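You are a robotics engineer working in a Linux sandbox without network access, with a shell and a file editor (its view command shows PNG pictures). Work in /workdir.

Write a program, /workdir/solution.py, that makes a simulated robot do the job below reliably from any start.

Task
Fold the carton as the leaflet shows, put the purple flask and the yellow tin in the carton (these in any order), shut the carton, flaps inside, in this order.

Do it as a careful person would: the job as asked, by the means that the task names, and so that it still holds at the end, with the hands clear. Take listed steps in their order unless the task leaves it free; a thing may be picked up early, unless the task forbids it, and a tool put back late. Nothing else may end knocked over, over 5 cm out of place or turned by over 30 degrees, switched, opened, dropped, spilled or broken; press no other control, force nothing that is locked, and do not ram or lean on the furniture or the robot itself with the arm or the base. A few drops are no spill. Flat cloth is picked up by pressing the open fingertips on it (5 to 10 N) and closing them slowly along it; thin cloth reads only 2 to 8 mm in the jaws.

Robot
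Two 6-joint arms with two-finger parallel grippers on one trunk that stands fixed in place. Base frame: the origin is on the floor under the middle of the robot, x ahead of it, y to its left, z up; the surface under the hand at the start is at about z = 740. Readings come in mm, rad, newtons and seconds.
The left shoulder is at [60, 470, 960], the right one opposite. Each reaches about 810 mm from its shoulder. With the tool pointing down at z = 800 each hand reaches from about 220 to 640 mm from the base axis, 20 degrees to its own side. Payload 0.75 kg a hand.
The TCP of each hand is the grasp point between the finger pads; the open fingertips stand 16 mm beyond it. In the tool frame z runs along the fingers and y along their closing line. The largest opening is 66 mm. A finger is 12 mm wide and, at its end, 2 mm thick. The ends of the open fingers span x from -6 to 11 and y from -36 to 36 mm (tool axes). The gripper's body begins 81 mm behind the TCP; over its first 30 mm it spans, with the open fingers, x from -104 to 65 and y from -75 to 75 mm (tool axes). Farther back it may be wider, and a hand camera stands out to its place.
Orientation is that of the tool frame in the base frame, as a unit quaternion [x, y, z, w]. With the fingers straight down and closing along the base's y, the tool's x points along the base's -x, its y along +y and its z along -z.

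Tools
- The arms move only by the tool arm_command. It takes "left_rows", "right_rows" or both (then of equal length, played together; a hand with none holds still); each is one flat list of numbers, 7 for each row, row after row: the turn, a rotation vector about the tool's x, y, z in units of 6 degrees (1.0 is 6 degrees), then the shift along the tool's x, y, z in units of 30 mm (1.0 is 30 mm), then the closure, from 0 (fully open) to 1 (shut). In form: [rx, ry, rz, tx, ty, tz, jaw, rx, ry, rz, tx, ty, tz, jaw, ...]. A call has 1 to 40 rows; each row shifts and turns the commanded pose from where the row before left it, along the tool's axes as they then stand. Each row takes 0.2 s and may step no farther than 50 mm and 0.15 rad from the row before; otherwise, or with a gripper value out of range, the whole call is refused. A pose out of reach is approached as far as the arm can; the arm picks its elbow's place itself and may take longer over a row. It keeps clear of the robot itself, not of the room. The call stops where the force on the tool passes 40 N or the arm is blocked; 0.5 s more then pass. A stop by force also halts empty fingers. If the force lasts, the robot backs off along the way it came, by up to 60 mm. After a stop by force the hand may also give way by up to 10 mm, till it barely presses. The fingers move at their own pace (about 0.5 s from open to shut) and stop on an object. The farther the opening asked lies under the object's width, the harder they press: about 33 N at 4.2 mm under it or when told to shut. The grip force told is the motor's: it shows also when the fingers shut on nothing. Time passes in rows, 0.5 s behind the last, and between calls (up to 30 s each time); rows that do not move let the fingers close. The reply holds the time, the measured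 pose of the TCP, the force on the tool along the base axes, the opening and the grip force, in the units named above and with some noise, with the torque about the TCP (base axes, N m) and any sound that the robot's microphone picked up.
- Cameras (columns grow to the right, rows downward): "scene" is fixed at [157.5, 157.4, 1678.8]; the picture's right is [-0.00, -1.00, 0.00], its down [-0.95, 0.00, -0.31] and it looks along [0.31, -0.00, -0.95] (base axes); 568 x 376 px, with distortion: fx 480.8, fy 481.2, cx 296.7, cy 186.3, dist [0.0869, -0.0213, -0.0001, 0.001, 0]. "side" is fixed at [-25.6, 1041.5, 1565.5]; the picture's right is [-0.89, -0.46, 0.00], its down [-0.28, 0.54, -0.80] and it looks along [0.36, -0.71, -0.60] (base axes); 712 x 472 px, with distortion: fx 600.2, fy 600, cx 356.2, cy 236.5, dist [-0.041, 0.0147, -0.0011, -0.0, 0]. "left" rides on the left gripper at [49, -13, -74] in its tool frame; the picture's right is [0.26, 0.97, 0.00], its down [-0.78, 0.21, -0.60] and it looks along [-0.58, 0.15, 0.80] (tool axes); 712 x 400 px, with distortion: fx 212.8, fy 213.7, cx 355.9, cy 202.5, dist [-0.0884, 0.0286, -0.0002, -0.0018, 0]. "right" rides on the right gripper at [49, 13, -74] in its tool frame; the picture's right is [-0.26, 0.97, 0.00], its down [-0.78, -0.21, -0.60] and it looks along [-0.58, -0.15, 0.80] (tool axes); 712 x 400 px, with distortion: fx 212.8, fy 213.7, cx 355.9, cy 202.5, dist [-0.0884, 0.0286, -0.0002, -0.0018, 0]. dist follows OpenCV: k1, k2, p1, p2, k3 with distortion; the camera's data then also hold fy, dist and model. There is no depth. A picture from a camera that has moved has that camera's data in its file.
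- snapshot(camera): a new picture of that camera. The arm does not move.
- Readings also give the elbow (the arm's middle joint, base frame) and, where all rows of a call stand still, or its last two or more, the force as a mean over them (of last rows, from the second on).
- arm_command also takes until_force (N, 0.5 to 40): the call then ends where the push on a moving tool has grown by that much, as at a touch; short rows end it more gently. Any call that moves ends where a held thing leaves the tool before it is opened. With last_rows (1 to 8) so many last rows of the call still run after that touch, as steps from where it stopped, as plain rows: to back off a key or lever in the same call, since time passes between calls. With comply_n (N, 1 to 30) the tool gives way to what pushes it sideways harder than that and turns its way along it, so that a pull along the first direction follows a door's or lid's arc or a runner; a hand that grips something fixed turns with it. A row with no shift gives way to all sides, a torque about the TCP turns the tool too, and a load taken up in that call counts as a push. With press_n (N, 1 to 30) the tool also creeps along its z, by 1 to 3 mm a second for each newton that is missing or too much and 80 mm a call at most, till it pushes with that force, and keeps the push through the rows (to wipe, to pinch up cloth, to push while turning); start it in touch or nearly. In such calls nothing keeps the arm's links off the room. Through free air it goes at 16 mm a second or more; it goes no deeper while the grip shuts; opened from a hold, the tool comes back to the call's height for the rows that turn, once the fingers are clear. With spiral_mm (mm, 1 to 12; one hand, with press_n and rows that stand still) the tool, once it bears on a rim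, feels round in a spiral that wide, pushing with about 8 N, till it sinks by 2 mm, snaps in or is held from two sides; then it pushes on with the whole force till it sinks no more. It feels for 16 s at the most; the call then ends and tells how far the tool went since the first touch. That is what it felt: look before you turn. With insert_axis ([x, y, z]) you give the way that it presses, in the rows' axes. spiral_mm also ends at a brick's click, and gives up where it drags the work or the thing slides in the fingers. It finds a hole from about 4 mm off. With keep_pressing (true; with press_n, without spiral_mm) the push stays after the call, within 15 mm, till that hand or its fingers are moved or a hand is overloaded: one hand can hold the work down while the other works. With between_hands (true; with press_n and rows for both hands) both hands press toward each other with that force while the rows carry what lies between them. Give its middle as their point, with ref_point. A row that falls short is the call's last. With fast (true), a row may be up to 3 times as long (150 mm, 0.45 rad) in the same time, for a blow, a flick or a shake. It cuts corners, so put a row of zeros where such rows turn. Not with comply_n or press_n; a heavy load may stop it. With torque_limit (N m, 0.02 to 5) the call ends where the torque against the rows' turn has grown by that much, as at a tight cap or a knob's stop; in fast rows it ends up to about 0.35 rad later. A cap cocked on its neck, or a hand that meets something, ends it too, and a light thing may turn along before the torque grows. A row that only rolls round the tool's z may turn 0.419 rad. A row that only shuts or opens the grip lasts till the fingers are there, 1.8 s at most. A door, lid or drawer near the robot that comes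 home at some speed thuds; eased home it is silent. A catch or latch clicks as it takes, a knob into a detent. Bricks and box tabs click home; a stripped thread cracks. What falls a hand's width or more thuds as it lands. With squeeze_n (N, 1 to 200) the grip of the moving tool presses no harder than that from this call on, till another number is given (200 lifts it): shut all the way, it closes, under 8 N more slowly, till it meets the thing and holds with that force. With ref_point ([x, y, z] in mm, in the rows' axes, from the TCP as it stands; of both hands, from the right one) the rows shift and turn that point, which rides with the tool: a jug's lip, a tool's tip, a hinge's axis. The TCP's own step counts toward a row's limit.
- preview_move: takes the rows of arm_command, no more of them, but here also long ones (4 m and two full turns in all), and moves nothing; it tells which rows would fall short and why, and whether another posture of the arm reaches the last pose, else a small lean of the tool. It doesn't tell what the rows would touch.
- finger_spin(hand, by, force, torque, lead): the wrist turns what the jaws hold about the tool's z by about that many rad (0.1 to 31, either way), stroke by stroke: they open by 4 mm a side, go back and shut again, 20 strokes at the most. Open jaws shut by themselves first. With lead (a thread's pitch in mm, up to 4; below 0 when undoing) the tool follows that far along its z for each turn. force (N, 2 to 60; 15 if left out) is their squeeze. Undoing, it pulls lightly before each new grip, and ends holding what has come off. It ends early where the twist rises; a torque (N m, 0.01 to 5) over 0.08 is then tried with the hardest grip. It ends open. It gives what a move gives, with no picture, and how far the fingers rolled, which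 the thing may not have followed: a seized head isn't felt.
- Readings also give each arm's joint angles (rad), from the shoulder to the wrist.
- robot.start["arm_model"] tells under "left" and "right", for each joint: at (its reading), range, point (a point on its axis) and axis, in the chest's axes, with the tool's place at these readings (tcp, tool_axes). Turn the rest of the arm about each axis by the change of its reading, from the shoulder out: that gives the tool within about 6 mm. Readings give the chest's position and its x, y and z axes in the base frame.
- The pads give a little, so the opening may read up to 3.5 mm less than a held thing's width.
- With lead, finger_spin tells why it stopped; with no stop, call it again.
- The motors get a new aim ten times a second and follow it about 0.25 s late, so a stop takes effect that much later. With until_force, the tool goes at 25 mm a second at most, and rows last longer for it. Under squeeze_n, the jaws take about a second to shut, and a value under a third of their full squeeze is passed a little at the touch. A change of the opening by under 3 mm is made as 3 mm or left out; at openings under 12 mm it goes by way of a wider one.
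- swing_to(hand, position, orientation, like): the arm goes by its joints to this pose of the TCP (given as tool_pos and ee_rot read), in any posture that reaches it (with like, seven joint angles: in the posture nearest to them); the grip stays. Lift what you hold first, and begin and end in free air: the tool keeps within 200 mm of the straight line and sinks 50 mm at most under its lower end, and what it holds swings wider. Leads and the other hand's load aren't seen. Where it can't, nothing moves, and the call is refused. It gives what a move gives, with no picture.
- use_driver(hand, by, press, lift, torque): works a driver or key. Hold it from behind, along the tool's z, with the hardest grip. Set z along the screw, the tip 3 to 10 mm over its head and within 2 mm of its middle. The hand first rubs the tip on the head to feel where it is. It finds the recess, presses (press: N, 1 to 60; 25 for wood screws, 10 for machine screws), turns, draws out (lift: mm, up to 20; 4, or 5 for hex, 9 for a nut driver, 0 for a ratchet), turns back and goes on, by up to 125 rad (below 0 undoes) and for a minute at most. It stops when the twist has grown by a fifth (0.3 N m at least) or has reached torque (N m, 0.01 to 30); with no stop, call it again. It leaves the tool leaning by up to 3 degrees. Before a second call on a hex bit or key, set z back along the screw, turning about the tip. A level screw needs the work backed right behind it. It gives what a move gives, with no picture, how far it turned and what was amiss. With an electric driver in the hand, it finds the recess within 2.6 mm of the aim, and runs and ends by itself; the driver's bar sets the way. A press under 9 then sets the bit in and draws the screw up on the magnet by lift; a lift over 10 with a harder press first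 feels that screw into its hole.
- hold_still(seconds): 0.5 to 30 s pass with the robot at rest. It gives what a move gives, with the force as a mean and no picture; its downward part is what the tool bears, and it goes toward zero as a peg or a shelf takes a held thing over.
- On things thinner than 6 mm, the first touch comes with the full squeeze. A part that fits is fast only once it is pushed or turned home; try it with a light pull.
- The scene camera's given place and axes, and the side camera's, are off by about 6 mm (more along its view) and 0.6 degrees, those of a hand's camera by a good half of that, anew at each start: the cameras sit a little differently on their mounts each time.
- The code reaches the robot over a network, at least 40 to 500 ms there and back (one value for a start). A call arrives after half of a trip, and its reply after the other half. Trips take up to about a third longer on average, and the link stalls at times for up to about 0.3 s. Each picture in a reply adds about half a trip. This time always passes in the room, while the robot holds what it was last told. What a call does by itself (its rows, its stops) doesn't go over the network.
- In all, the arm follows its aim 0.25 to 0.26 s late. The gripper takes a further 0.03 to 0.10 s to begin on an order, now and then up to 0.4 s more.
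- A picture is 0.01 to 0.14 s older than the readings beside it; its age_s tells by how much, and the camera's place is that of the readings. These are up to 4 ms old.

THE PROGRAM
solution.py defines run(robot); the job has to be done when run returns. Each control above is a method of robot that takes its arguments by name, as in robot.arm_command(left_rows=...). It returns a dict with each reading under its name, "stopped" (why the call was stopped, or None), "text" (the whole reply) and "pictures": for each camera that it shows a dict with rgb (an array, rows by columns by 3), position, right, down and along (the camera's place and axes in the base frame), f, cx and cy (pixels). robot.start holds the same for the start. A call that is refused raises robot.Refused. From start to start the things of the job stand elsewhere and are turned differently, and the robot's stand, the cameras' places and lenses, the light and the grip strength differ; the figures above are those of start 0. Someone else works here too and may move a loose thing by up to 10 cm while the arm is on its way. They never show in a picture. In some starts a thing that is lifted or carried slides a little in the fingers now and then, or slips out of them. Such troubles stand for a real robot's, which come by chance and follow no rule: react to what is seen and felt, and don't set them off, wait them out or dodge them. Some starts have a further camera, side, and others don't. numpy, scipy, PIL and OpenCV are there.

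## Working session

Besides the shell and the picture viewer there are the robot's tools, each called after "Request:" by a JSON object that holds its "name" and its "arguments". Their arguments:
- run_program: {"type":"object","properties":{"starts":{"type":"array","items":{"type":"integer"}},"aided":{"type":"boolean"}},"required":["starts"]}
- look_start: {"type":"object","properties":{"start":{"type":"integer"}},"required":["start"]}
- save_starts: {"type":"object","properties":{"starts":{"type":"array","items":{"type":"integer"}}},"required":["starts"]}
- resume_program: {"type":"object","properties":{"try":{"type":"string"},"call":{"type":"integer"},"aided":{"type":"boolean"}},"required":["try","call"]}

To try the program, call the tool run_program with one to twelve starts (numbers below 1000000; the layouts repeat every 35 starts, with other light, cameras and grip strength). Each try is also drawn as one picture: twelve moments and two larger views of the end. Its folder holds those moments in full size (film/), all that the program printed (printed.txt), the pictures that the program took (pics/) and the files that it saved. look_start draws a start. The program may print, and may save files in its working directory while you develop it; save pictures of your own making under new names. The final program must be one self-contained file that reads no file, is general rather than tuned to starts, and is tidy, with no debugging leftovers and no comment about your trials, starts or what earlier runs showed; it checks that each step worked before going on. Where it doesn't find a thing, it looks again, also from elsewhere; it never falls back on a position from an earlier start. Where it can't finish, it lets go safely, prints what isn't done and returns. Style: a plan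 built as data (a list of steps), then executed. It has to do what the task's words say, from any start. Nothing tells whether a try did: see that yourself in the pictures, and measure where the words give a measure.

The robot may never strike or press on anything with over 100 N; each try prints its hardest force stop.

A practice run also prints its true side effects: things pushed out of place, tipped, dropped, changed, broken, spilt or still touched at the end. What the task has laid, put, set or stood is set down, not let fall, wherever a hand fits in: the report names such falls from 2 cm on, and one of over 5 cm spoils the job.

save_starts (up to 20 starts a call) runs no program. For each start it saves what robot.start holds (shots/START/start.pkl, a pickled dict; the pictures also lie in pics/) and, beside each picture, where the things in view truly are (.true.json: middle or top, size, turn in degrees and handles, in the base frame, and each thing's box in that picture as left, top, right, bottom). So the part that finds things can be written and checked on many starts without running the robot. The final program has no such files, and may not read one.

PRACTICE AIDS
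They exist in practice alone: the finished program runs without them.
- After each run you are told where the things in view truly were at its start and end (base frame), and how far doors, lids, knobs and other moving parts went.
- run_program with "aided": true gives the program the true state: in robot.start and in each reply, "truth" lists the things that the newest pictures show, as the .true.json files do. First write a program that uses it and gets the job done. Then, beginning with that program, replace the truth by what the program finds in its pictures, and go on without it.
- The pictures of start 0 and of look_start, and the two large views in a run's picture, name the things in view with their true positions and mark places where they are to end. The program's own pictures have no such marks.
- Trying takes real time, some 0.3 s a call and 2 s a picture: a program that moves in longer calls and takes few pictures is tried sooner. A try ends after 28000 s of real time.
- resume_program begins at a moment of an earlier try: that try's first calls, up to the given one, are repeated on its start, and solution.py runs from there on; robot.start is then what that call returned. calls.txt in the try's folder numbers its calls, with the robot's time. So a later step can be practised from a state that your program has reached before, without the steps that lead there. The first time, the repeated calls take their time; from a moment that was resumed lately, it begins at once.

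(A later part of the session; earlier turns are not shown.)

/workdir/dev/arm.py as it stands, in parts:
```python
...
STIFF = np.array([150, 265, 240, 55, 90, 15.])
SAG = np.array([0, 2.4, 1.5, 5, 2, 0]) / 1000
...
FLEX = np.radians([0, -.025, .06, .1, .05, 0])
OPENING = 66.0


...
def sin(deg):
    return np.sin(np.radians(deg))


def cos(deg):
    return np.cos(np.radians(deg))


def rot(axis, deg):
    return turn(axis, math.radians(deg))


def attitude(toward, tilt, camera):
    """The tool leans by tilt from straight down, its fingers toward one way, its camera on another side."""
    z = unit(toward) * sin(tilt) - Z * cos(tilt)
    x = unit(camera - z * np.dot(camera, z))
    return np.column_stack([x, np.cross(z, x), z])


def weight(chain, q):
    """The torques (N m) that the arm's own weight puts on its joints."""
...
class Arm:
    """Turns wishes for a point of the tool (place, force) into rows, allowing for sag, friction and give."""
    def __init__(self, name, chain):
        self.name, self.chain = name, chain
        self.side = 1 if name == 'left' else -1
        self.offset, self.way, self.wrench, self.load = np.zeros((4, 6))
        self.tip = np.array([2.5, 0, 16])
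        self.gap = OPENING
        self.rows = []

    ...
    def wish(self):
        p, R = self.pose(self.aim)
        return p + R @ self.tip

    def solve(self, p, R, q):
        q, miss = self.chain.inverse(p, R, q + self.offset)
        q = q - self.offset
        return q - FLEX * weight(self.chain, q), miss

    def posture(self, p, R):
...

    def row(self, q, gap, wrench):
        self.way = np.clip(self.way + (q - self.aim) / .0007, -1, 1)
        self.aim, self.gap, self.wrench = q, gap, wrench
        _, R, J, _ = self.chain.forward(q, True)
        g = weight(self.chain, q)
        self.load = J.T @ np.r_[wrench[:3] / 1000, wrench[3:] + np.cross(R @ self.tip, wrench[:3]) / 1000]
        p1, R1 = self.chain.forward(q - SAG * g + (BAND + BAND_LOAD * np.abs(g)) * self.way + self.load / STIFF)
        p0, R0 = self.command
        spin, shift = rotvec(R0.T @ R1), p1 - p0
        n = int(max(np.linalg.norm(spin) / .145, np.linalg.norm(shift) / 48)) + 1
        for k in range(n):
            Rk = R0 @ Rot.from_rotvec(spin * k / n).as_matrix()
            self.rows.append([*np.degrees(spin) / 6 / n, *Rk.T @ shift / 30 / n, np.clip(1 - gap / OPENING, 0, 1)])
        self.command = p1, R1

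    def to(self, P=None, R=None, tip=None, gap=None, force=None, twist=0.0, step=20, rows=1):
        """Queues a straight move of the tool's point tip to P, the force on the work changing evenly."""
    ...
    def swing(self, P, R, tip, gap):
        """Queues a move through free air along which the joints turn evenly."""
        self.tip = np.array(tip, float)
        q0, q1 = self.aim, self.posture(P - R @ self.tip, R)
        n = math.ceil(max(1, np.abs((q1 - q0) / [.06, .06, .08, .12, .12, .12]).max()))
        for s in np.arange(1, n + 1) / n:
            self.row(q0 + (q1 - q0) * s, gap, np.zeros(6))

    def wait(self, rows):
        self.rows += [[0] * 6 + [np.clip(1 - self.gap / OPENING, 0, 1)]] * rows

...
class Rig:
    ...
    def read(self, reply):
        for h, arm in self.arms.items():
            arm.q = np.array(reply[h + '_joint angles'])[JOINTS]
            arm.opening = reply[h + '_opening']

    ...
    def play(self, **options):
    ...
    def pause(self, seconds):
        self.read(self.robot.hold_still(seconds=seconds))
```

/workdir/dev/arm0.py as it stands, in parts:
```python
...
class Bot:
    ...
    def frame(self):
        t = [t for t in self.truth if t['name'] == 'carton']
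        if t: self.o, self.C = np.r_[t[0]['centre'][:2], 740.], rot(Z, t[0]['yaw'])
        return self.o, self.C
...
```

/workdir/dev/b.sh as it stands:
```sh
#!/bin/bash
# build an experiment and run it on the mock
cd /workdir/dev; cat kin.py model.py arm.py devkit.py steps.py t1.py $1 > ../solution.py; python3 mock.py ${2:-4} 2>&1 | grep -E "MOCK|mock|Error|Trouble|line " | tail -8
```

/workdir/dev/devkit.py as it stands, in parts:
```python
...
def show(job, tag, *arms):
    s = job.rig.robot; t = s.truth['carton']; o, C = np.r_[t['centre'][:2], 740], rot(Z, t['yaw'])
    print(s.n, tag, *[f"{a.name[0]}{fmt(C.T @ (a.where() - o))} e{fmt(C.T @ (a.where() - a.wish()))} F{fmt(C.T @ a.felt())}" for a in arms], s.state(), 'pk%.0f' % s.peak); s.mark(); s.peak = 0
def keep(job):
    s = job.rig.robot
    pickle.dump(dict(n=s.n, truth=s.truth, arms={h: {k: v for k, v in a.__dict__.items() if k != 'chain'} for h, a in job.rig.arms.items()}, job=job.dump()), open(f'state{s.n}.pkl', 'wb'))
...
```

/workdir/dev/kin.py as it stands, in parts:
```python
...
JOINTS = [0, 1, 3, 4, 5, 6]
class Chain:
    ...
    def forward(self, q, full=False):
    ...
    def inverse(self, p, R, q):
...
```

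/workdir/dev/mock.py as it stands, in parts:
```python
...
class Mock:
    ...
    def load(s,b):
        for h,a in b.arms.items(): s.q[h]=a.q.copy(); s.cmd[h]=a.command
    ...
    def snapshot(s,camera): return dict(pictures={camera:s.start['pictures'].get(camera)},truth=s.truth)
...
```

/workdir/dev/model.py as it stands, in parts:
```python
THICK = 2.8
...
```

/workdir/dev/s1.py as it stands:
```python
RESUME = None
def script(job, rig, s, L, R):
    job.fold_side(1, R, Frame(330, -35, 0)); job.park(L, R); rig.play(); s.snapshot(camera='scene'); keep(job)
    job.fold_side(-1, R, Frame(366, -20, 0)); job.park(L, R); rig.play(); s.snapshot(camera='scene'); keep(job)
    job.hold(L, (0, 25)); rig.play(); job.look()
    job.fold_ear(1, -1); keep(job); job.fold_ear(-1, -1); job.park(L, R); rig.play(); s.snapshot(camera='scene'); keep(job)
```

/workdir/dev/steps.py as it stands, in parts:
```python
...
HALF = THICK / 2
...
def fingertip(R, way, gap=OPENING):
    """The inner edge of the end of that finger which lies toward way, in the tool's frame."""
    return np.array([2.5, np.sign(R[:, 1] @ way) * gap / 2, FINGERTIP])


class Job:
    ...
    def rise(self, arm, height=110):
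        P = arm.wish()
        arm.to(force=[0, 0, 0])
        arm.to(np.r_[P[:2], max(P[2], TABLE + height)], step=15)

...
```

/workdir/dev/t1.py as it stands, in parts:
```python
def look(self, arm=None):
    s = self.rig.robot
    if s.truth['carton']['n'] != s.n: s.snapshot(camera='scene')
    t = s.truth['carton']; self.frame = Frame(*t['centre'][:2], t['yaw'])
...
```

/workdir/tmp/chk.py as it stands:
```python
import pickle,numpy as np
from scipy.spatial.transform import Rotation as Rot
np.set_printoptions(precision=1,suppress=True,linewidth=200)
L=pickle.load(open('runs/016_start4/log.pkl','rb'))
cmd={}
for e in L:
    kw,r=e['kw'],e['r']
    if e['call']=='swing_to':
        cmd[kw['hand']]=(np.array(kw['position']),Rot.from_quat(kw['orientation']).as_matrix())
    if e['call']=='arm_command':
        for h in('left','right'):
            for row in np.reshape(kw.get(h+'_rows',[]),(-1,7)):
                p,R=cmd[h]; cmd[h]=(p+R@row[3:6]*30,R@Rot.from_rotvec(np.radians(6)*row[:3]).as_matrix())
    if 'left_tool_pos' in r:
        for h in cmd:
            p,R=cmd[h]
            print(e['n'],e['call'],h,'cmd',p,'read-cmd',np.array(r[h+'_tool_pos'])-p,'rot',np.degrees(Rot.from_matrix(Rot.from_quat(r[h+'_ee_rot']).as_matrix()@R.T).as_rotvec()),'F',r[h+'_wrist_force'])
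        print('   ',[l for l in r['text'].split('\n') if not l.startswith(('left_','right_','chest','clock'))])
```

```bash
cd /workdir; cat runs/011_start4/printed.txt | head -20; cat >> tmp/chk.py <<'E'
exec(open('dev/kin.py').read()); exec(open('dev/model.py').read()); exec(open('dev/arm.py').read())
np.set_printoptions(precision=2,suppress=True,linewidth=200)
st=pickle.load(open('shots/4/start.pkl','rb')); print(st['chest position'])
ch=Chain(st['arm_model']['left'],np.array(st['chest position']))
cmd={}
for e in L:
    kw,r=e['kw'],e['r']
    if e['call']=='swing_to':
        cmd[kw['hand']]=(np.array(kw['position']),Rot.from_quat(kw['orientation']).as_matrix())
    if e['call']=='arm_command':
        for h in('left','right'):
            for row in np.reshape(kw.get(h+'_rows',[]),(-1,7)):
                p,R=cmd[h]; cmd[h]=(p+R@row[3:6]*30,R@Rot.from_rotvec(np.radians(6)*row[:3]).as_matrix())
    if 'left_tool_pos' in r:
        q=np.array(r['left_joint angles'])[JOINTS]; qc,_=ch.inverse(*cmd['left'],q); g=weight(ch,q)
        p,R,J,_=ch.forward(q,True); J=J/np.array([1000,1000,1000,1,1,1])[:,None]
        tau=STIFF*(qc-q+SAG*g)
        print(e['n'],'q',q,'dq',1000*(qc-q),'tau',tau,'W',np.linalg.solve(J.T,tau),'tau read',-J.T@np.r_[r['left_wrist_force'],r['left_wrist_torque']], p-r['left_tool_pos'])
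print()
for e in pickle.load(open('runs/011_start4/log.pkl','rb'))[:6]:
    if e['kind']=='move':
        a=e['arms']['left']; r=e['r']; q=a['q']; g=weight(ch,q); p,R,J,_=ch.forward(q,True); J=J/np.array([1000,1000,1000,1,1,1])[:,None]
        tau=STIFF*(a['qc']-q+SAG*g)
        print(e['n'],'q',q,'dq',1000*(a['qc']-q),'tau',tau,'W',np.linalg.solve(J.T,tau),'tau read',-J.T@np.r_[r['left_wrist_force'],r['left_wrist_torque']],r['left_wrist_force'],a['way'])
E
python3 tmp/chk.py | tail -16
```

```text
5 l  aim (-10.2 41.3 2.8) err (0.3 -1.3 -0.0) F (-2.5 7.3 -19.8) C345,-39,741 y7 t0
5 r  aim (122.3 -46.0 0.0) err (-0.6 -0.1 -0.3) F (-1.1 -1.0 -2.9) C345,-39,741 y7 t0
6 r  aim (119.5 -45.0 0.0) err (-2.6 -3.0 -0.3) F (-12.2 1.1 -3.0) C344,-39,741 y6 t0
7 r 5 aim (119.5 -45.0 3.3) err (-2.3 -2.3 0.4) F (-10.8 1.9 -0.3) C343,-40,741 y6 t0 s+=6
8 r 10 aim (119.2 -45.0 6.6) err (-2.1 -2.4 -1.2) F (-11.2 1.8 0.5) C343,-40,741 y5 t0 s+=10
9 r 15 aim (118.6 -45.0 9.8) err (-2.6 -2.7 -1.6) F (-10.5 2.3 -0.5) C342,-41,741 y5 t0 s+=15
10 r 20 aim (117.7 -45.0 13.0) err (-3.2 -3.5 -1.7) F (-10.1 2.7 -1.6) C341,-42,741 y4 t0 s+=19
11 r 25 aim (116.5 -45.0 16.1) err (-3.8 -3.0 0.7) F (-9.4 2.7 -4.0) C340,-42,741 y3 t0 s+=28
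12 r 30 aim (115.1 -45.0 19.0) err (-3.8 -1.0 3.2) F (-10.4 0.6 -4.4) C340,-42,741 y3 t0 s+=38
13 r 37 aim (112.7 -45.0 22.9) err (-4.3 -0.6 2.9) F (-8.8 1.5 -7.4) C339,-43,741 y3 t0 s+=44
14 r 45 aim (109.4 -45.0 26.9) err (-5.6 -0.4 3.6) F (-6.5 2.4 -10.8) C339,-43,741 y3 t0 s+=56
15 l  aim (-6.6 42.9 2.8) err (-3.3 -1.9 0.2) F (6.0 3.8 -22.0) C339,-43,741 y3 t0 s+=56
16 r free aim (128.0 -45.0 15.0) err (-0.3 -1.2 0.2) F (1.9 1.9 -2.2) C340,-43,741 y3 t0 s+=24
16 r later aim (128.0 -45.0 15.0) err (1.3 -1.4 0.8) F (1.0 1.6 -2.2) C340,-43,741 y3 t0 s+=24
8 arm_command right cmd [426.7 -61.6 769.1] read-cmd [-3.8 -2.1 -6.4] rot [-0.6  0.7  0.3] F [-14.9, -15.0, 3.5]
    ["left joints allow a turn about the tool's z of: [1.222, -4.887]", "right joints allow a turn about the tool's z of: [0.698, -5.236]"]
[0.2, 0.1, 960.0]
1 q [0.91 0.34 1.2  0.   1.62 0.91] dq [-0.   -3.01  0.01  0.   -0.   -0.  ] tau [-0.    5.19  1.82  0.02  0.01 -0.  ] W [ 5.75 -7.44 -5.71  1.49  1.18  0.  ] tau read [-0.11  1.18  0.07 -0.06 -0.56 -0.03] [ 0.3   0.37 -0.01]
2 q [0.91 0.34 1.2  0.   1.62 0.91] dq [-0.   -3.01  0.01  0.   -0.   -0.  ] tau [-0.    5.19  1.82  0.02  0.01 -0.  ] W [ 5.75 -7.44 -5.71  1.49  1.18  0.  ] tau read [ 0.16  1.23  0.22  0.03 -0.47 -0.02] [0.3  0.37 0.29]
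3 q [ 0.79  0.16  1.91  0.12  0.95 -0.1 ] dq [ -2.01 -34.92  -2.14   0.94  -3.35  -2.42] tau [-0.3  -4.42  1.14  0.03 -0.27 -0.04] W [-11.97  13.17   4.4   -2.69  -2.51   0.31] tau read [-0.1  -0.34  4.07 -0.13  2.54  0.02] [ 0.65  0.3  -0.23]
5 q [ 0.92  0.68  1.8   1.24  0.4  -1.83] dq [-6.07  5.17 10.64 -8.22 -4.56  4.95] tau [-0.91  7.82  3.83 -0.52 -0.43  0.07] W [  2.25   0.11 -15.94  -0.36   0.32  -0.14] tau read [-0.11  5.56  5.54 -0.73  0.01  0.16] [ 0.16 -0.11  0.25]
6 q [ 0.92  0.68  1.8   1.24  0.4  -1.83] dq [-6.07  5.17  8.64 -8.22 -2.56  2.95] tau [-0.91  7.81  3.35 -0.52 -0.25  0.04] W [  3.78  -1.43 -16.17  -0.23   0.68  -0.44] tau read [ 0.01  5.33  4.54 -0.65 -0.13  0.08] [ 0.17  0.28 -0.36]
7 q [ 0.89  0.68  1.8   1.25  0.39 -1.82] dq [-12.49   2.2   -3.7  -12.39 -18.09  14.48] tau [-1.87  7.02  0.39 -0.74 -1.65  0.22] W [ 12.45 -11.56 -14.19   2.98   1.26  -0.59] tau read [-3.14  3.82  0.46 -0.17 -1.83  0.05] [ 0.18 -0.05  0.16]
8 q [ 0.9   0.67  1.8   1.22  0.39 -1.8 ] dq [ 17.93   8.16   6.65   4.99   8.41 -21.1 ] tau [ 2.69  8.6   2.88  0.21  0.74 -0.32] W [ -3.04  -4.41 -23.16  -3.46  -0.38  -0.18] tau read [ 2.49  4.87  3.47 -0.57  1.04 -0.16] [-0.11 -0.08 -0.1 ]

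3 q [ 0.93  0.65  1.8   1.31  0.34 -1.78] dq [ -0.53   0.81 -15.2   21.63   0.69 -22.59] tau [-0.08  6.68 -2.3   1.13  0.04 -0.34] W [  8.4  -11.51 -26.61  -5.79  -0.2   -0.77] tau read [-0.02  1.83 -1.57  0.29 -0.86  0.08] [-4.2, 8.2, 6.8] [ 1.  1. -1.  1. -1. -1.]
5 q [ 0.93  0.7   1.79  1.44  0.33 -1.92] dq [ -0.65  44.67  18.81 -29.16  -6.12   7.27] tau [-0.1  18.38  5.81 -1.66 -0.58  0.11] W [ 15.09 -17.75 -34.06   3.8    3.31  -2.19] tau read [-0.65 12.91  8.65 -1.26 -1.25 -0.04] [1.9, -5.0, 22.0] [ 0.97  1.   -0.99  1.   -1.   -1.  ]
6 q [ 0.93  0.7   1.78  1.42  0.33 -1.9 ] dq [-21.07  44.64  12.   -20.85 -20.04   3.23] tau [-3.16 18.38  4.18 -1.2  -1.83  0.05] W [ 20.73 -17.44 -38.41   2.19   2.62  -1.85] tau read [-3.64 12.76  4.87 -0.9  -2.99 -0.2 ] [-8.8, 2.5, 27.3] [ 1.  1. -1. -1. -1.  1.]
7 q [ 0.94  0.7   1.78  1.42  0.33 -1.9 ] dq [-22.07  44.64  12.   -18.85 -22.04   3.23] tau [-3.31 18.38  4.18 -1.09 -2.01  0.05] W [ 20.11 -16.7  -39.19   1.7    2.28  -1.62] tau read [-3.44 12.45  4.8  -0.94 -2.95 -0.24] [-8.3, 2.4, 26.6] [ 1.  1. -1. -1. -1.  1.]
8 q [ 0.94  0.7   1.78  1.42  0.33 -1.9 ] dq [-22.07  44.64  12.   -18.85 -22.04   3.23] tau [-3.31 18.38  4.18 -1.09 -2.01  0.05] W [ 20.11 -16.7  -39.19   1.7    2.28  -1.62] tau read [-3.99 12.76  4.88 -0.93 -3.2  -0.21] [-9.2, 2.1, 27.3] [ 1.  1. -1. -1. -1.  1.]
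```

```bash
cd /workdir/dev; python3 - <<'E'
s=open('arm.py').read()
old=s[s.index("    def row(self"):s.index("        p1, R1 = self.chain.forward(q - SAG")]
new='''    def row(self, q, gap, wrench):
        _, R, J, _ = self.chain.forward(q, True)
        g = weight(self.chain, q)
        load = J.T @ np.r_[wrench[:3] / 1000, wrench[3:] + np.cross(R @ self.tip, wrench[:3]) / 1000]
        self.way = np.clip(self.way + (q - self.aim + GIVE * (load - self.load)) / .0007, -1, 1)
        self.aim, self.gap, self.wrench, self.load = q, gap, wrench, load
'''
s=s.replace(old,new).replace("OPENING = 66.0\n","GIVE = np.array([1, 1, 1.5, 2, 2, 2]) / 1000\nOPENING = 66.0\n",1)
open('arm.py','w').write(s)
E
./b.sh s1.py
```

```text
mock time 150.6
```

Request:
{"name": "run_program", "arguments": {"starts": [4], "aided": true}}

```text
start 4: the program crashed; ended at 30 s after 8 calls; force stops 0; side effects: kit box is still touched; picture: runs/017_start4/film.png
truly, at the start (base frame, mm): carton middle [344.0, -38.0, 741.0], turned 6.0 degrees; purple flask middle [524.0, 21.0, 753.0], turned 123.0 degrees; carton inside top [344.0, -36.0, 743.0], turned 6.0 degrees; yellow tin middle [525.0, -186.0, 753.0], turned -146.0 degrees; carton lid middle [324.0, 142.0, 741.0], turned to 0.0 degrees (shut 90.0, open 0.0); carton back wall middle [334.0, 55.0, 741.0], turned to -0.0 degrees (shut 90.0, open 0.0); carton right lid wing middle [414.0, 155.0, 741.0], turned to 0.0 degrees (shut 90.0, open 0.0); carton left lid wing middle [233.0, 135.0, 741.0], turned to 0.0 degrees (shut 90.0, open 0.0); carton right back ear middle [434.0, 65.0, 741.0], turned to 0.0 degrees (shut 90.0, open 0.0); carton lid flap middle [314.0, 225.0, 741.0], turned to 0.0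 degrees (shut 90.0, open 0.0); carton inner wall middle [360.0, -175.0, 741.0], turned to 0.0 degrees (shut 90.0, open 0.0); carton left back ear middle [234.0, 43.0, 741.0], turned to 0.0 degrees (shut 90.0, open 0.0); carton wall top middle [357.0, -153.0, 741.0], turned to 0.0 degrees (shut 90.0, open 0.0); carton front wall middle [355.0, -130.0, 741.0], turned to -0.0 degrees (shut 90.0, open 0.0); carton left front ear middle [255.0, -143.0, 741.0], turned to 0.0 degrees (shut 90.0, open 0.0); battery cell middle [350.0, -372.0, 752.0], turned -90.0 degrees
truly, at the end (base frame, mm): carton middle [304.0, -22.0, 741.0], turned -7.0 degrees; purple flask middle [524.0, 21.0, 753.0], turned 123.0 degrees; carton inside top [305.0, -20.0, 743.0], turned -7.0 degrees; yellow tin middle [525.0, -186.0, 753.0], turned -146.0 degrees; carton right side middle [404.0, -34.0, 741.0], turned to 0.1 degrees (shut 90.0, open 0.0); carton back wall middle [316.0, 70.0, 742.0], turned to 0.3 degrees (shut 90.0, open 0.0); carton right front ear middle [393.0, -128.0, 742.0], turned to 0.0 degrees (shut 90.0, open 0.0); carton right back ear middle [415.0, 57.0, 742.0], turned to 0.2 degrees (shut 90.0, open 0.0); carton left back ear middle [216.0, 82.0, 742.0], turned to 0.6 degrees (shut 90.0, open 0.0); carton left side middle [204.0, -10.0, 742.0], turned to 0.2 degrees (shut 90.0, open 0.0); carton lid middle [327.0, 158.0, 742.0], turned to -0.3 degrees (shut 90.0, open 0.0); carton front wall middle [293.0, -115.0, 742.0], turned to 0.4 degrees (shut 90.0, open 0.0); carton right lid wing middle [417.0, 149.0, 742.0], turned to 0.0 degrees (shut 90.0, open 0.0); carton wall top middle [290.0, -137.0, 742.0], turned to -0.0 degrees (shut 90.0, open 0.0); carton inner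 wall middle [288.0, -159.0, 742.0], turned to -0.0 degrees (shut 90.0, open 0.0); carton left lid wing middle [236.0, 171.0, 742.0], turned to 0.0 degrees (shut 90.0, open 0.0)
truly, parts that move: carton lid turns from 90 (shut) to 0 (open) degrees: 0 at the start, -0.3 to 0 on the way, -0.3 at the end; carton back wall turns from 90 (shut) to 0 (open) degrees: -0 at the start, -0 to 0.5 on the way, 0.3 at the end; carton right lid wing turns from 90 (shut) to 0 (open) degrees: 0 at the start, 0 to 0 on the way, 0 at the end; carton left lid wing turns from 90 (shut) to 0 (open) degrees: 0 at the start, 0 to 0 on the way, 0 at the end; carton right back ear turns from 90 (shut) to 0 (open) degrees: 0 at the start, 0 to 0.2 on the way, 0.2 at the end; carton lid flap turns from 90 (shut) to 0 (open) degrees: 0 at the start, 0 to 0 on the way, 0 at the end; carton inner wall turns from 90 (shut) to 0 (open) degrees: 0 at the start, 0 to 0 on the way, -0 at the end; carton left back ear turns from 90 (shut) to 0 (open) degrees: 0 at the start, 0 to 0.6 on the way, 0.6 at the end
5 slid l(-10.6 41.9 3.0) e(-4.9 3.7 0.2) F(4.6 -9.5 -26.5) C327,-31,741 y2 t0  pk27
7 prised r(118.7 -31.4 6.9) e(-14.3 -9.0 -19.9) F(-4.5 3.5 0.9) l(21.8 41.7 3.8) e(14.0 10.7 1.0) F(7.1 -6.5 -21.4) C309,-23,742 y-6 t0 side+=10 pk29
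8 released 0 r(153.0 -16.8 2.5) e(0.1 1.4 0.5) F(-1.5 -2.3 2.0) C304,-22,741 y-7 t0  pk23
Traceback (most recent call last):
  File "solution.py", line 532, in run
    script(job, rig, s, job.left, job.right)
    ~~~~~~^^^^^^^^^^^^^^^^^^^^^^^^^^^^^^^^^^
  File "solution.py", line 537, in script
    job.fold_side(1, R, Frame(330, -35, 0)); job.park(L, R); rig.play(); s.snapshot(camera='scene'); keep(job)
    ~~~~~~~~~~~~~^^^^^^^^^^^^^^^^^^^^^^^^^^
  File "solution.py", line 480, in fold_side
    self.fold_up(arm, 'side', np.array([81.5 * s, 32 * arm.side, 0]), s * X, 38, holder.side * Y, 146, 10)
    ~~~~~~~~~~~~^^^^^^^^^^^^^^^^^^^^^^^^^^^^^^^^^^^^^^^^^^^^^^^^^^^^^^^^^^^^^^^^^^^^^^^^^^^^^^^^^^^^^^^^^^
  File "solution.py", line 458, in fold_up
    raise Trouble(f'the finger slipped off the {name}')
<run_path>.Trouble: the finger slipped off the side
```

```bash
cd /workdir/dev; python3 - <<'E'
s=open('arm.py').read()
s=s.replace("        self.gap = OPENING\n","        self.gap, self.bite = OPENING, 0.0\n")
s=s.replace("np.clip(1 - gap / OPENING, 0, 1)])","self.jaw()])").replace("[np.clip(1 - self.gap / OPENING, 0, 1)]]","[self.jaw()]]")
s=s.replace("    def row(self","    def jaw(self):\n        return np.clip(1 - (self.gap - self.bite) / OPENING, 0, 1)\n\n    def row(self")
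open('arm.py','w').write(s)
E
cat > s2.py <<'E'
RESUME = None
def script(job, rig, s, L, R):
    arm = R; hinge, out, w = np.array([81.5, -35, 0]), X, 38
    def pose(th, a, d):
        v = np.array([a + w * cos(th) + HALF * sin(th), HALF + w * sin(th) - HALF * cos(th) - THICK])
        gap = math.sqrt(v @ v - d * d); roll = math.degrees(math.atan2(v[1], v[0]) - math.atan2(d, gap))
        Rm = job.frame.R @ attitude(out, roll, Y)
        return job.frame(hinge - out * a + Z * THICK), Rm, fingertip(Rm, -job.frame.R @ out, gap), gap
    def rep(tag):
        r = s.log[-1]['r']; show(job, f"{tag} op{arm.opening:.1f}/{arm.gap:.1f} g{r[arm.name + '_grasp_force']:.1f}", arm)
    f = job.frame; a = 23
    P, Rm, tip, gap = pose(0, a, 0)
    arm.swing(P + 80 * Z, Rm, fingertip(Rm, -f.R @ out), 66); arm.to(P + 15 * Z); rig.play(); s.snapshot(camera='scene'); keep(job)
    arm.to(P, step=4); arm.to(force=-22 * Z); rig.play(); rep('press')
    arm.to(P, Rm, tip, gap); arm.bite = 6; arm.to(force=-22 * Z - 3 * f.R @ out); arm.wait(4); rig.play(squeeze_n=11); rep('squeeze')
    for th in (5, 10, 15, 20, 30, 45, 60, 80):
        arm.to(*pose(th, a, 0), rows=3); rig.play(); rep(th)
    s.snapshot(camera='side' if 'side' in s.start['pictures'] else 'scene')
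    rig.pause(5); rep('held')
    arm.bite = 0; arm.to(gap=66, force=-5 * Z, rows=4); rig.play(); rep('open'); keep(job)
E
./b.sh s2.py
```

```text
  File "/workdir/dev/mock.py", line 39, in <module>
    m=Mock(int(sys.argv[1])); runpy.run_path('/workdir/solution.py')['run'](m); print('mock time',m.t)
  File "/workdir/solution.py", line 535, in run
  File "/workdir/solution.py", line 554, in script
  File "/workdir/solution.py", line 215, in to
    raise Trouble(f'the {self.name} hand cannot reach {P.round()}')
<run_path>.Trouble: the right hand cannot reach [406. -67. 743.]
```

```bash
cd /workdir; cat > tmp/r.py <<'E'
import pickle,numpy as np
for f in('kin','model','arm'): exec(open(f'dev/{f}.py').read())
np.set_printoptions(precision=2,suppress=True,linewidth=200)
st=pickle.load(open('shots/4/start.pkl','rb'))
a=Arm('right',Chain(st['arm_model']['right'],np.array(st['chest position'])))
print(a.chain.range)
for cam in (Y,-Y):
  q=None
  for roll in range(-10,70,10):
    R=rot(Z,6)@attitude(X,roll,cam); p=np.array([406,-67,743.])+25*(X*cos(roll)+Z*sin(roll))-16*R[:,2]
    q,m=a.solve(p,R,a.posture(p,R) if q is None else q); print(roll,q,round(m,1))
E
python3 tmp/r.py
```

```text
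[[-3.05  3.05]
 [-1.82  1.22]
 [ 0.03  3.11]
 [-3.05  3.05]
 [-1.83  2.2 ]
 [-3.05  3.05]]
-10 [0.78 1.08 0.82 0.11 1.37 2.22] 0.0
0 [0.83 0.94 1.08 0.   1.12 2.29] 0.0
10 [ 0.88  0.85  1.27 -0.15  0.9   2.43] 0.0
20 [ 0.93  0.78  1.43 -0.39  0.73  2.66] 0.0
30 [ 0.98  0.74  1.56 -0.72  0.62  3.  ] 0.0
40 [ 1.04  0.74  1.65 -1.13  0.61  3.05] 73.5
50 [ 1.1   0.76  1.72 -1.47  0.7   3.05] 146.6
60 [ 1.15  0.81  1.76 -1.7   0.85  3.05] 197.4
-10 [ 0.78  1.08  0.82  0.11  1.38 -0.92] 0.0
0 [ 0.83  0.95  1.07 -0.    1.12 -0.85] 0.0
10 [ 0.88  0.85  1.27 -0.16  0.91 -0.71] 0.0
20 [ 0.93  0.78  1.43 -0.39  0.73 -0.48] 0.0
30 [ 0.98  0.74  1.55 -0.72  0.62 -0.14] 0.0
40 [ 1.04  0.74  1.65 -1.13  0.61  0.28] 0.0
50 [ 1.1   0.76  1.72 -1.47  0.7   0.65] 0.0
60 [ 1.15  0.81  1.76 -1.7   0.86  0.9 ] 0.0
```

```bash
cd /workdir/dev; sed -i 's/attitude(out, roll, Y)/attitude(out, roll, -Y)/' s2.py; ./b.sh s2.py
```

```text
mock time 36.39999999999999
```

Request:
{"name": "run_program", "arguments": {"starts": [4], "aided": true}}

```text
start 4: the program ran to its end; ended at 35 s after 19 calls; force stops 0; side effects: kit box is still touched; picture: runs/018_start4/film.png
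truly, at the start (base frame, mm): carton middle [344.0, -38.0, 741.0], turned 6.0 degrees; purple flask middle [524.0, 21.0, 753.0], turned 123.0 degrees; carton inside top [344.0, -36.0, 743.0], turned 6.0 degrees; yellow tin middle [525.0, -186.0, 753.0], turned -146.0 degrees; carton lid middle [324.0, 142.0, 741.0], turned to 0.0 degrees (shut 90.0, open 0.0); carton back wall middle [334.0, 55.0, 741.0], turned to -0.0 degrees (shut 90.0, open 0.0); carton right lid wing middle [414.0, 155.0, 741.0], turned to 0.0 degrees (shut 90.0, open 0.0); carton left lid wing middle [233.0, 135.0, 741.0], turned to 0.0 degrees (shut 90.0, open 0.0); carton right back ear middle [434.0, 65.0, 741.0], turned to 0.0 degrees (shut 90.0, open 0.0); carton lid flap middle [314.0, 225.0, 741.0], turned to 0.0 degrees (shut 90.0, open 0.0); carton inner wall middle [360.0, -175.0, 741.0], turned to 0.0 degrees (shut 90.0, open 0.0); carton left back ear middle [234.0, 43.0, 741.0], turned to 0.0 degrees (shut 90.0, open 0.0); carton wall top middle [357.0, -153.0, 741.0], turned to 0.0 degrees (shut 90.0, open 0.0); carton front wall middle [355.0, -130.0, 741.0], turned to -0.0 degrees (shut 90.0, open 0.0); carton left front ear middle [255.0, -143.0, 741.0], turned to 0.0 degrees (shut 90.0, open 0.0); battery cell middle [350.0, -372.0, 752.0], turned -90.0 degrees
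truly, at the end (base frame, mm): carton middle [343.0, -38.0, 747.0], turned 5.0 degrees; purple flask middle [524.0, 21.0, 753.0], turned 123.0 degrees; carton inside top [343.0, -37.0, 748.0], turned 5.0 degrees; yellow tin middle [525.0, -186.0, 753.0], turned -146.0 degrees; carton right side middle [442.0, -29.0, 748.0], turned to 16.9 degrees (shut 90.0, open 0.0); carton right front ear middle [451.0, -123.0, 746.0], turned to 0.1 degrees (shut 90.0, open 0.0); carton front wall middle [352.0, -131.0, 745.0], turned to 0.5 degrees (shut 90.0, open 0.0); carton wall top middle [354.0, -153.0, 745.0], turned to -0.0 degrees (shut 90.0, open 0.0); carton inner wall middle [356.0, -175.0, 745.0], turned to -0.0 degrees (shut 90.0, open 0.0); carton right back ear middle [433.0, 63.0, 749.0], turned to 0.0 degrees (shut 90.0, open 0.0); carton back wall middle [334.0, 55.0, 748.0], turned to -0.6 degrees (shut 90.0, open 0.0); carton lid middle [325.0, 142.0, 748.0], turned to -0.0 degrees (shut 90.0, open 0.0); carton lid flap middle [317.0, 225.0, 749.0], turned to -0.0 degrees (shut 90.0, open 0.0); carton left side middle [243.0, -48.0, 751.0], turned to 0.0 degrees (shut 90.0, open 0.0); carton left front ear middle [252.0, -142.0, 749.0], turned to 0.1 degrees (shut 90.0, open 0.0); carton left lid wing middle [235.0, 136.0, 752.0], turned to -0.0 degrees (shut 90.0, open 0.0)
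truly, parts that move: carton lid turns from 90 (shut) to 0 (open) degrees: 0 at the start, 0 to 0 on the way, -0 at the end; carton back wall turns from 90 (shut) to 0 (open) degrees: -0 at the start, -0.6 to 0.1 on the way, -0.6 at the end; carton right lid wing turns from 90 (shut) to 0 (open) degrees: 0 at the start, 0 to 0 on the way, 0 at the end; carton left lid wing turns from 90 (shut) to 0 (open) degrees: 0 at the start, 0 to 0 on the way, -0 at the end; carton right back ear turns from 90 (shut) to 0 (open) degrees: 0 at the start, 0 to 0 on the way, 0 at the end; carton lid flap turns from 90 (shut) to 0 (open) degrees: 0 at the start, 0 to 0 on the way, -0 at the end; carton inner wall turns from 90 (shut) to 0 (open) degrees: 0 at the start, 0 to 0 on the way, -0 at the end; carton left back ear turns from 90 (shut) to 0 (open) degrees: 0 at the start, 0 to 0 on the way, 0 at the end
7 press op65.4/66.0 g0.0 r(57.5 -35.2 2.2) e(-1.0 -0.2 -0.6) F(-0.6 -0.7 -19.2) C344,-38,741 y6 t0  pk30
8 squeeze op60.6/61.1 g9.3 r(57.7 -35.9 2.3) e(-2.9 -1.6 -0.5) F(-2.6 0.1 -18.4) C342,-39,741 y6 t0  pk21
9 5 op60.6/61.0 g8.5 r(57.6 -36.3 2.0) e(-3.0 -2.1 -0.8) F(-1.5 1.1 -21.0) C342,-39,741 y6 t0 side+=4 pk22
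10 10 op60.2/60.8 g9.4 r(58.4 -36.5 2.3) e(-2.2 -2.3 -0.5) F(-0.4 2.4 -23.9) C342,-39,741 y6 t0 side+=9 pk21
11 15 op59.9/60.5 g9.2 r(57.5 -36.5 1.6) e(-3.0 -2.3 -1.2) F(-2.1 0.6 -20.0) C342,-39,741 y6 t0 side+=15 pk22
12 20 op59.5/60.1 g8.9 r(57.9 -35.1 2.8) e(-3.8 -1.8 0.0) F(-0.1 2.0 -23.3) C341,-40,741 y6 t0 side+=19 pk23
13 30 op58.3/58.9 g10.3 r(57.4 -35.4 2.5) e(-4.3 -2.1 -0.3) F(0.8 2.3 -24.0) C341,-40,741 y6 t0 side+=29 pk18
14 45 op49.2/56.4 g0.0 r(58.8 -34.7 1.3) e(-5.4 -2.3 -1.5) F(0.9 1.8 -22.7) C339,-40,741 y5 t0 side+=17 pk14
15 60 op46.0/53.1 g0.0 r(58.9 -35.0 0.4) e(-5.3 -2.5 -2.4) F(1.2 1.7 -21.7) C339,-40,741 y5 t0  pk14
16 80 op40.9/47.3 g0.1 r(58.9 -35.1 0.2) e(-4.8 -1.6 -2.6) F(2.8 2.8 -21.1) C339,-40,741 y6 t0  pk28
18 held op40.3/47.3 g0.1 r(58.4 -35.5 -0.4) e(-5.3 -1.9 -3.2) F(2.5 2.5 -22.4) C339,-40,741 y6 t0  pk26
19 open op65.9/66.0 g0.1 r(61.3 -34.2 4.2) e(0.1 -1.1 1.4) F(2.2 1.9 -5.7) C342,-39,746 y5 t2  pk4
```

View /workdir/runs/018_start4/film.png

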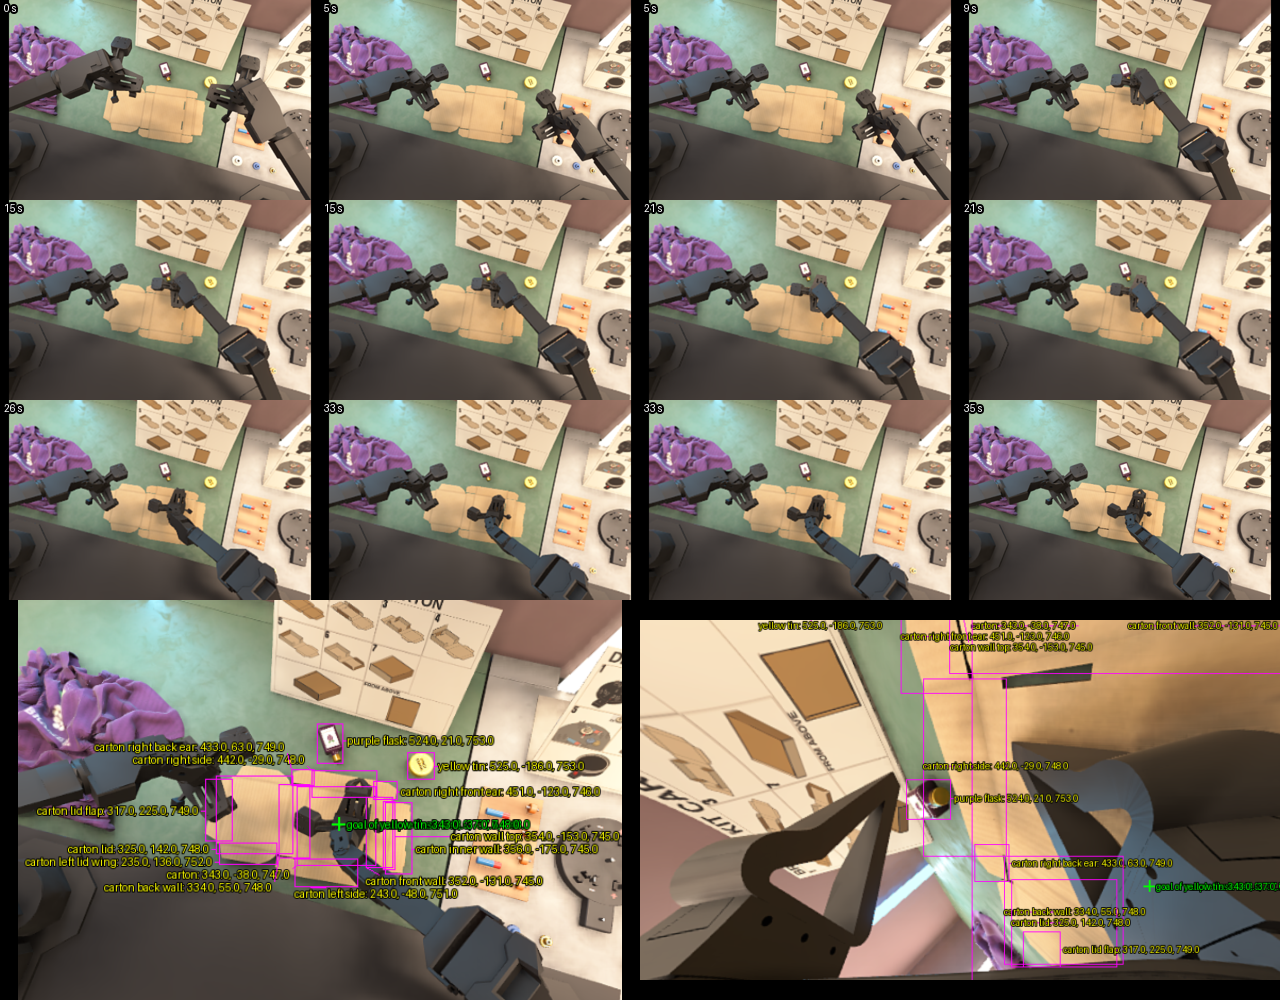

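```bash
cd /workdir/dev; cat > s2.py <<'E'
RESUME = (18, 6)
def script(job, rig, s, L, R):
    arm = R; hinge, out, w = np.array([81.5, -35, 0]), X, 38
    def pose(th, a, d):
        v = np.array([a + w * cos(th) + HALF * sin(th), HALF + w * sin(th) - HALF * cos(th) - THICK])
        gap = math.sqrt(v @ v - d * d); roll = math.degrees(math.atan2(v[1], v[0]) - math.atan2(d, gap))
        Rm = job.frame.R @ attitude(out, roll, -Y)
        return job.frame(hinge - out * a + Z * THICK), Rm, fingertip(Rm, -job.frame.R @ out, gap), gap
    def rep(tag):
        r = s.log[-1]['r']; show(job, f"{tag} op{arm.opening:.1f}/{arm.gap:.1f} g{r[arm.name + '_grasp_force']:.1f}", arm)
    f = job.frame; a = 23
    P, Rm, tip, gap = pose(0, a, 0)
    arm.to(P, step=4); arm.to(force=-20 * Z)
    arm.to(P, Rm, tip, gap); arm.bite = 6; arm.to(force=-20 * Z - 3 * f.R @ out); arm.wait(4)
    for th in range(4, 29, 4): arm.to(*pose(th, a, 0), rows=2)
    rig.play(squeeze_n=11); rep('prised'); rig.pause(5); rep('held')
    arm.to(*pose(17, a, 0), rows=3); arm.bite = 0; arm.to(force=[0, 0, 0]); arm.to(arm.wish() + 4 * Z, gap=66, rows=3)
    rig.play(); rep('open'); job.look(); f = job.frame
    d = 11; P, Rm, tip, gap = pose(17, a, d)
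    arm.to(P + 4 * Z, Rm, fingertip(Rm, -f.R @ out), 66, rows=3); arm.to(P, step=2); arm.to(force=-12 * Z); rig.play(); rep('seated')
    arm.to(P, Rm, tip, gap); arm.bite = 6; arm.to(force=-12 * Z - 2 * f.R @ out); arm.wait(4); rig.play(squeeze_n=7); rep('squeeze')
    for th in (30, 45, 60, 75, 90):
        arm.to(*pose(th, a, d), rows=5); rig.play(); rep(th)
    rig.pause(5); rep('held')
    for th in (75, 60, 50): arm.to(*pose(th, a, d), rows=3)
    arm.bite = 0; arm.to(force=[0, 0, 0]); arm.to(arm.wish() + 5 * Z, gap=62, rows=3); rig.play(); rep('open'); s.snapshot(camera='scene'); keep(job)
    job.look(); f = job.frame
    def grip(th, r):
        Rm = f.R @ attitude(out, th - 90, -Y)
        return f(hinge + Z * HALF + r * (out * cos(th) + Z * sin(th))), Rm
    Rm = f.R @ attitude(out, 0, -Y)
    arm.to(f(hinge + out * 12 + 6 * Z), Rm, [2.5, 0, 16], 44, rows=5); rig.play(); rep('straddle')
    arm.to(*grip(90, 10), gap=3, rows=8); arm.bite = 3; arm.wait(4); rig.play(squeeze_n=200); rep('pinched')
    arm.to(force=-5 * Z)
    for th in (105, 120, 135, 145, 152):
        arm.to(*grip(th, 10), rows=4); rig.play(); rep(th)
    rig.pause(6); rep('held')
    for th in (135, 110, 85): arm.to(*grip(th, 10), rows=4)
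    arm.bite = 0; arm.to(force=[0, 0, 0], gap=30, rows=3); job.rise(arm, 70); rig.play(); s.snapshot(camera='scene'); show(job, 'end'); keep(job)
E
./b.sh s2.py
```

```text
mock time 62.40000000000001
```

Request:
{"name": "resume_program", "arguments": {"try": "018_start4", "call": 6, "aided": true}}

```text
start 4: the program ran to its end; ended at 73 s after 24 calls; force stops 0; side effects: none; picture: runs/019_start4/film.png
truly, at the start (base frame, mm): carton middle [344.0, -38.0, 741.0], turned 6.0 degrees; purple flask middle [524.0, 21.0, 753.0], turned 123.0 degrees; carton inside top [344.0, -36.0, 743.0], turned 6.0 degrees; yellow tin middle [525.0, -186.0, 753.0], turned -146.0 degrees; carton lid middle [324.0, 142.0, 741.0], turned to 0.0 degrees (shut 90.0, open 0.0); carton back wall middle [334.0, 55.0, 741.0], turned to -0.0 degrees (shut 90.0, open 0.0); carton right lid wing middle [414.0, 155.0, 741.0], turned to 0.0 degrees (shut 90.0, open 0.0); carton left lid wing middle [233.0, 135.0, 741.0], turned to 0.0 degrees (shut 90.0, open 0.0); carton right back ear middle [434.0, 65.0, 741.0], turned to 0.0 degrees (shut 90.0, open 0.0); carton lid flap middle [314.0, 225.0, 741.0], turned to 0.0 degrees (shut 90.0, open 0.0); carton inner wall middle [360.0, -175.0, 741.0], turned to 0.0 degrees (shut 90.0, open 0.0); carton left back ear middle [234.0, 43.0, 741.0], turned to 0.0 degrees (shut 90.0, open 0.0); carton wall top middle [357.0, -153.0, 741.0], turned to 0.0 degrees (shut 90.0, open 0.0); carton front wall middle [355.0, -130.0, 741.0], turned to -0.0 degrees (shut 90.0, open 0.0); carton left front ear middle [255.0, -143.0, 741.0], turned to 0.0 degrees (shut 90.0, open 0.0); battery cell middle [350.0, -372.0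, 752.0], turned -90.0 degrees
truly, at the end (base frame, mm): carton middle [302.0, -42.0, 742.0], turned 1.0 degrees; purple flask middle [524.0, 21.0, 753.0], turned 123.0 degrees; carton inside top [302.0, -40.0, 743.0], turned 1.0 degrees; yellow tin middle [525.0, -186.0, 753.0], turned -146.0 degrees; carton right side middle [402.0, -40.0, 745.0], turned to 11.1 degrees (shut 90.0, open 0.0); carton right front ear middle [404.0, -134.0, 745.0], turned to 0.1 degrees (shut 90.0, open 0.0); carton right back ear middle [400.0, 52.0, 745.0], turned to 0.0 degrees (shut 90.0, open 0.0); carton front wall middle [304.0, -135.0, 742.0], turned to 0.2 degrees (shut 90.0, open 0.0); carton wall top middle [304.0, -158.0, 742.0], turned to -0.0 degrees (shut 90.0, open 0.0); carton lid middle [299.0, 139.0, 742.0], turned to -0.0 degrees (shut 90.0, open 0.0); carton inner wall middle [305.0, -180.0, 742.0], turned to -0.0 degrees (shut 90.0, open 0.0); carton lid flap middle [297.0, 223.0, 741.0], turned to 0.0 degrees (shut 90.0, open 0.0); carton right lid wing middle [390.0, 143.0, 742.0], turned to 0.4 degrees (shut 90.0, open 0.0); carton back wall middle [300.0, 51.0, 742.0], turned to 0.0 degrees (shut 90.0, open 0.0); carton left lid wing middle [207.0, 140.0, 742.0], turned to 0.0 degrees (shut 90.0, open 0.0); carton left side middle [202.0, -44.0, 742.0], turned to 0.3 degrees (shut 90.0, open 0.0)
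truly, parts that move: carton lid turns from 90 (shut) to 0 (open) degrees: 0 at the start, -0.1 to 0.1 on the way, -0 at the end; carton back wall turns from 90 (shut) to 0 (open) degrees: -0 at the start, -0 to 2 on the way, 0 at the end; carton right lid wing turns from 90 (shut) to 0 (open) degrees: 0 at the start, 0 to 0.4 on the way, 0.4 at the end; carton left lid wing turns from 90 (shut) to 0 (open) degrees: 0 at the start, 0 to 0 on the way, 0 at the end; carton right back ear turns from 90 (shut) to 0 (open) degrees: 0 at the start, 0 to 0 on the way, 0 at the end; carton lid flap turns from 90 (shut) to 0 (open) degrees: 0 at the start, 0 to 0 on the way, 0 at the end; carton inner wall turns from 90 (shut) to 0 (open) degrees: 0 at the start, 0 to 0 on the way, -0 at the end; carton left back ear turns from 90 (shut) to 0 (open) degrees: 0 at the start, 0 to 0 on the way, 0 at the end
8 prised op59.3/59.2 g9.9 r(57.3 -34.3 3.2) e(-4.4 -1.0 0.4) F(0.5 1.8 -22.0) C341,-40,741 y6 t0 side+=28 pk20
9 held op58.7/59.2 g8.7 r(56.7 -35.4 2.0) e(-5.0 -2.1 -0.8) F(-0.4 1.3 -19.8) C341,-40,741 y6 t0  pk16
10 open op65.9/66.0 g0.0 r(65.2 -31.3 12.0) e(1.5 2.2 5.2) F(2.1 1.6 -6.7) C339,-40,741 y6 t0 side+=13 pk7
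11 seated op65.7/66.0 g0.2 r(60.2 -34.7 2.0) e(1.7 0.3 -0.8) F(-1.8 -1.3 -10.2) C339,-40,741 y6 t0  pk24
12 squeeze op56.2/59.3 g7.0 r(60.0 -33.4 1.9) e(-2.2 -0.2 -0.9) F(-1.8 -0.6 -9.7) C336,-41,741 y5 t0  pk18
13 30 op54.0/57.9 g4.5 r(60.8 -33.5 1.9) e(-3.4 -1.1 -0.9) F(-1.2 -0.0 -9.7) C334,-42,741 y5 t0 side+=25 pk13
14 45 op50.0/55.4 g2.7 r(63.7 -34.8 1.7) e(-2.6 -2.2 -1.1) F(0.9 2.1 -13.5) C332,-42,741 y5 t0 side+=35 pk18
15 60 op45.4/51.9 g3.3 r(67.9 -34.1 1.5) e(-2.9 -2.4 -1.3) F(1.6 2.5 -13.8) C328,-42,741 y4 t0 side+=37 pk15
16 75 op41.8/47.6 g0.1 r(70.3 -34.3 1.8) e(-3.5 -2.3 -1.0) F(0.6 0.9 -10.6) C325,-42,741 y4 t0 side+=16 pk13
17 90 op37.4/42.6 g0.0 r(71.1 -34.0 1.5) e(-2.7 -2.0 -1.3) F(0.7 1.4 -10.6) C325,-42,741 y4 t0  pk15
18 held op37.0/42.6 g0.1 r(70.9 -34.3 1.5) e(-2.9 -2.4 -1.3) F(0.2 1.1 -11.6) C325,-42,741 y4 t0  pk15
19 open op62.3/62.0 g0.1 r(76.9 -31.3 9.4) e(1.2 0.8 1.5) F(-0.3 -0.4 -0.7) C323,-42,741 y4 t0  pk8
21 straddle op44.5/44.0 g0.1 r(95.3 -34.8 6.7) e(0.8 0.2 0.7) F(-0.8 -0.7 0.5) C322,-42,742 y4 t0  pk18
22 pinched op0.0/3.0 g23.3 r(111.4 -32.7 12.7) e(0.1 0.6 1.3) F(-0.5 -0.9 0.4) C296,-36,742 y-1 t0  pk20
23 105 op0.0/3.0 g23.8 r(110.6 -34.8 7.8) e(-1.1 -3.4 -3.3) F(1.5 2.3 -4.7) C293,-38,742 y-1 t0 side+=11 pk17
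24 120 op0.0/3.0 g23.0 r(110.5 -32.6 7.6) e(-1.3 -2.9 -2.4) F(2.1 2.3 -5.0) C291,-38,742 y-2 t0  pk15
25 135 op0.0/3.0 g23.7 r(109.2 -33.8 3.3) e(-1.6 -3.9 -5.2) F(-0.7 -0.1 -0.1) C290,-38,753 y-2 t8 side+=9 back=2 pk6
26 145 op0.0/3.0 g24.1 r(109.6 -31.5 11.3) e(-0.1 -0.5 4.2) F(2.9 2.7 -7.0) C290,-37,741 y-2 t0 side+=11 pk20
27 152 op0.0/3.0 g23.4 r(107.3 -30.4 27.3) e(2.0 6.8 21.2) F(5.7 4.1 -14.1) C294,-31,741 y-2 t0  pk39
28 held op0.0/3.0 g23.7 r(107.2 -30.7 27.4) e(1.9 7.5 21.3) F(5.6 3.7 -16.0) C294,-30,741 y-2 t0  pk37
30 end C302,-42,742 y1 t0  pk7
```

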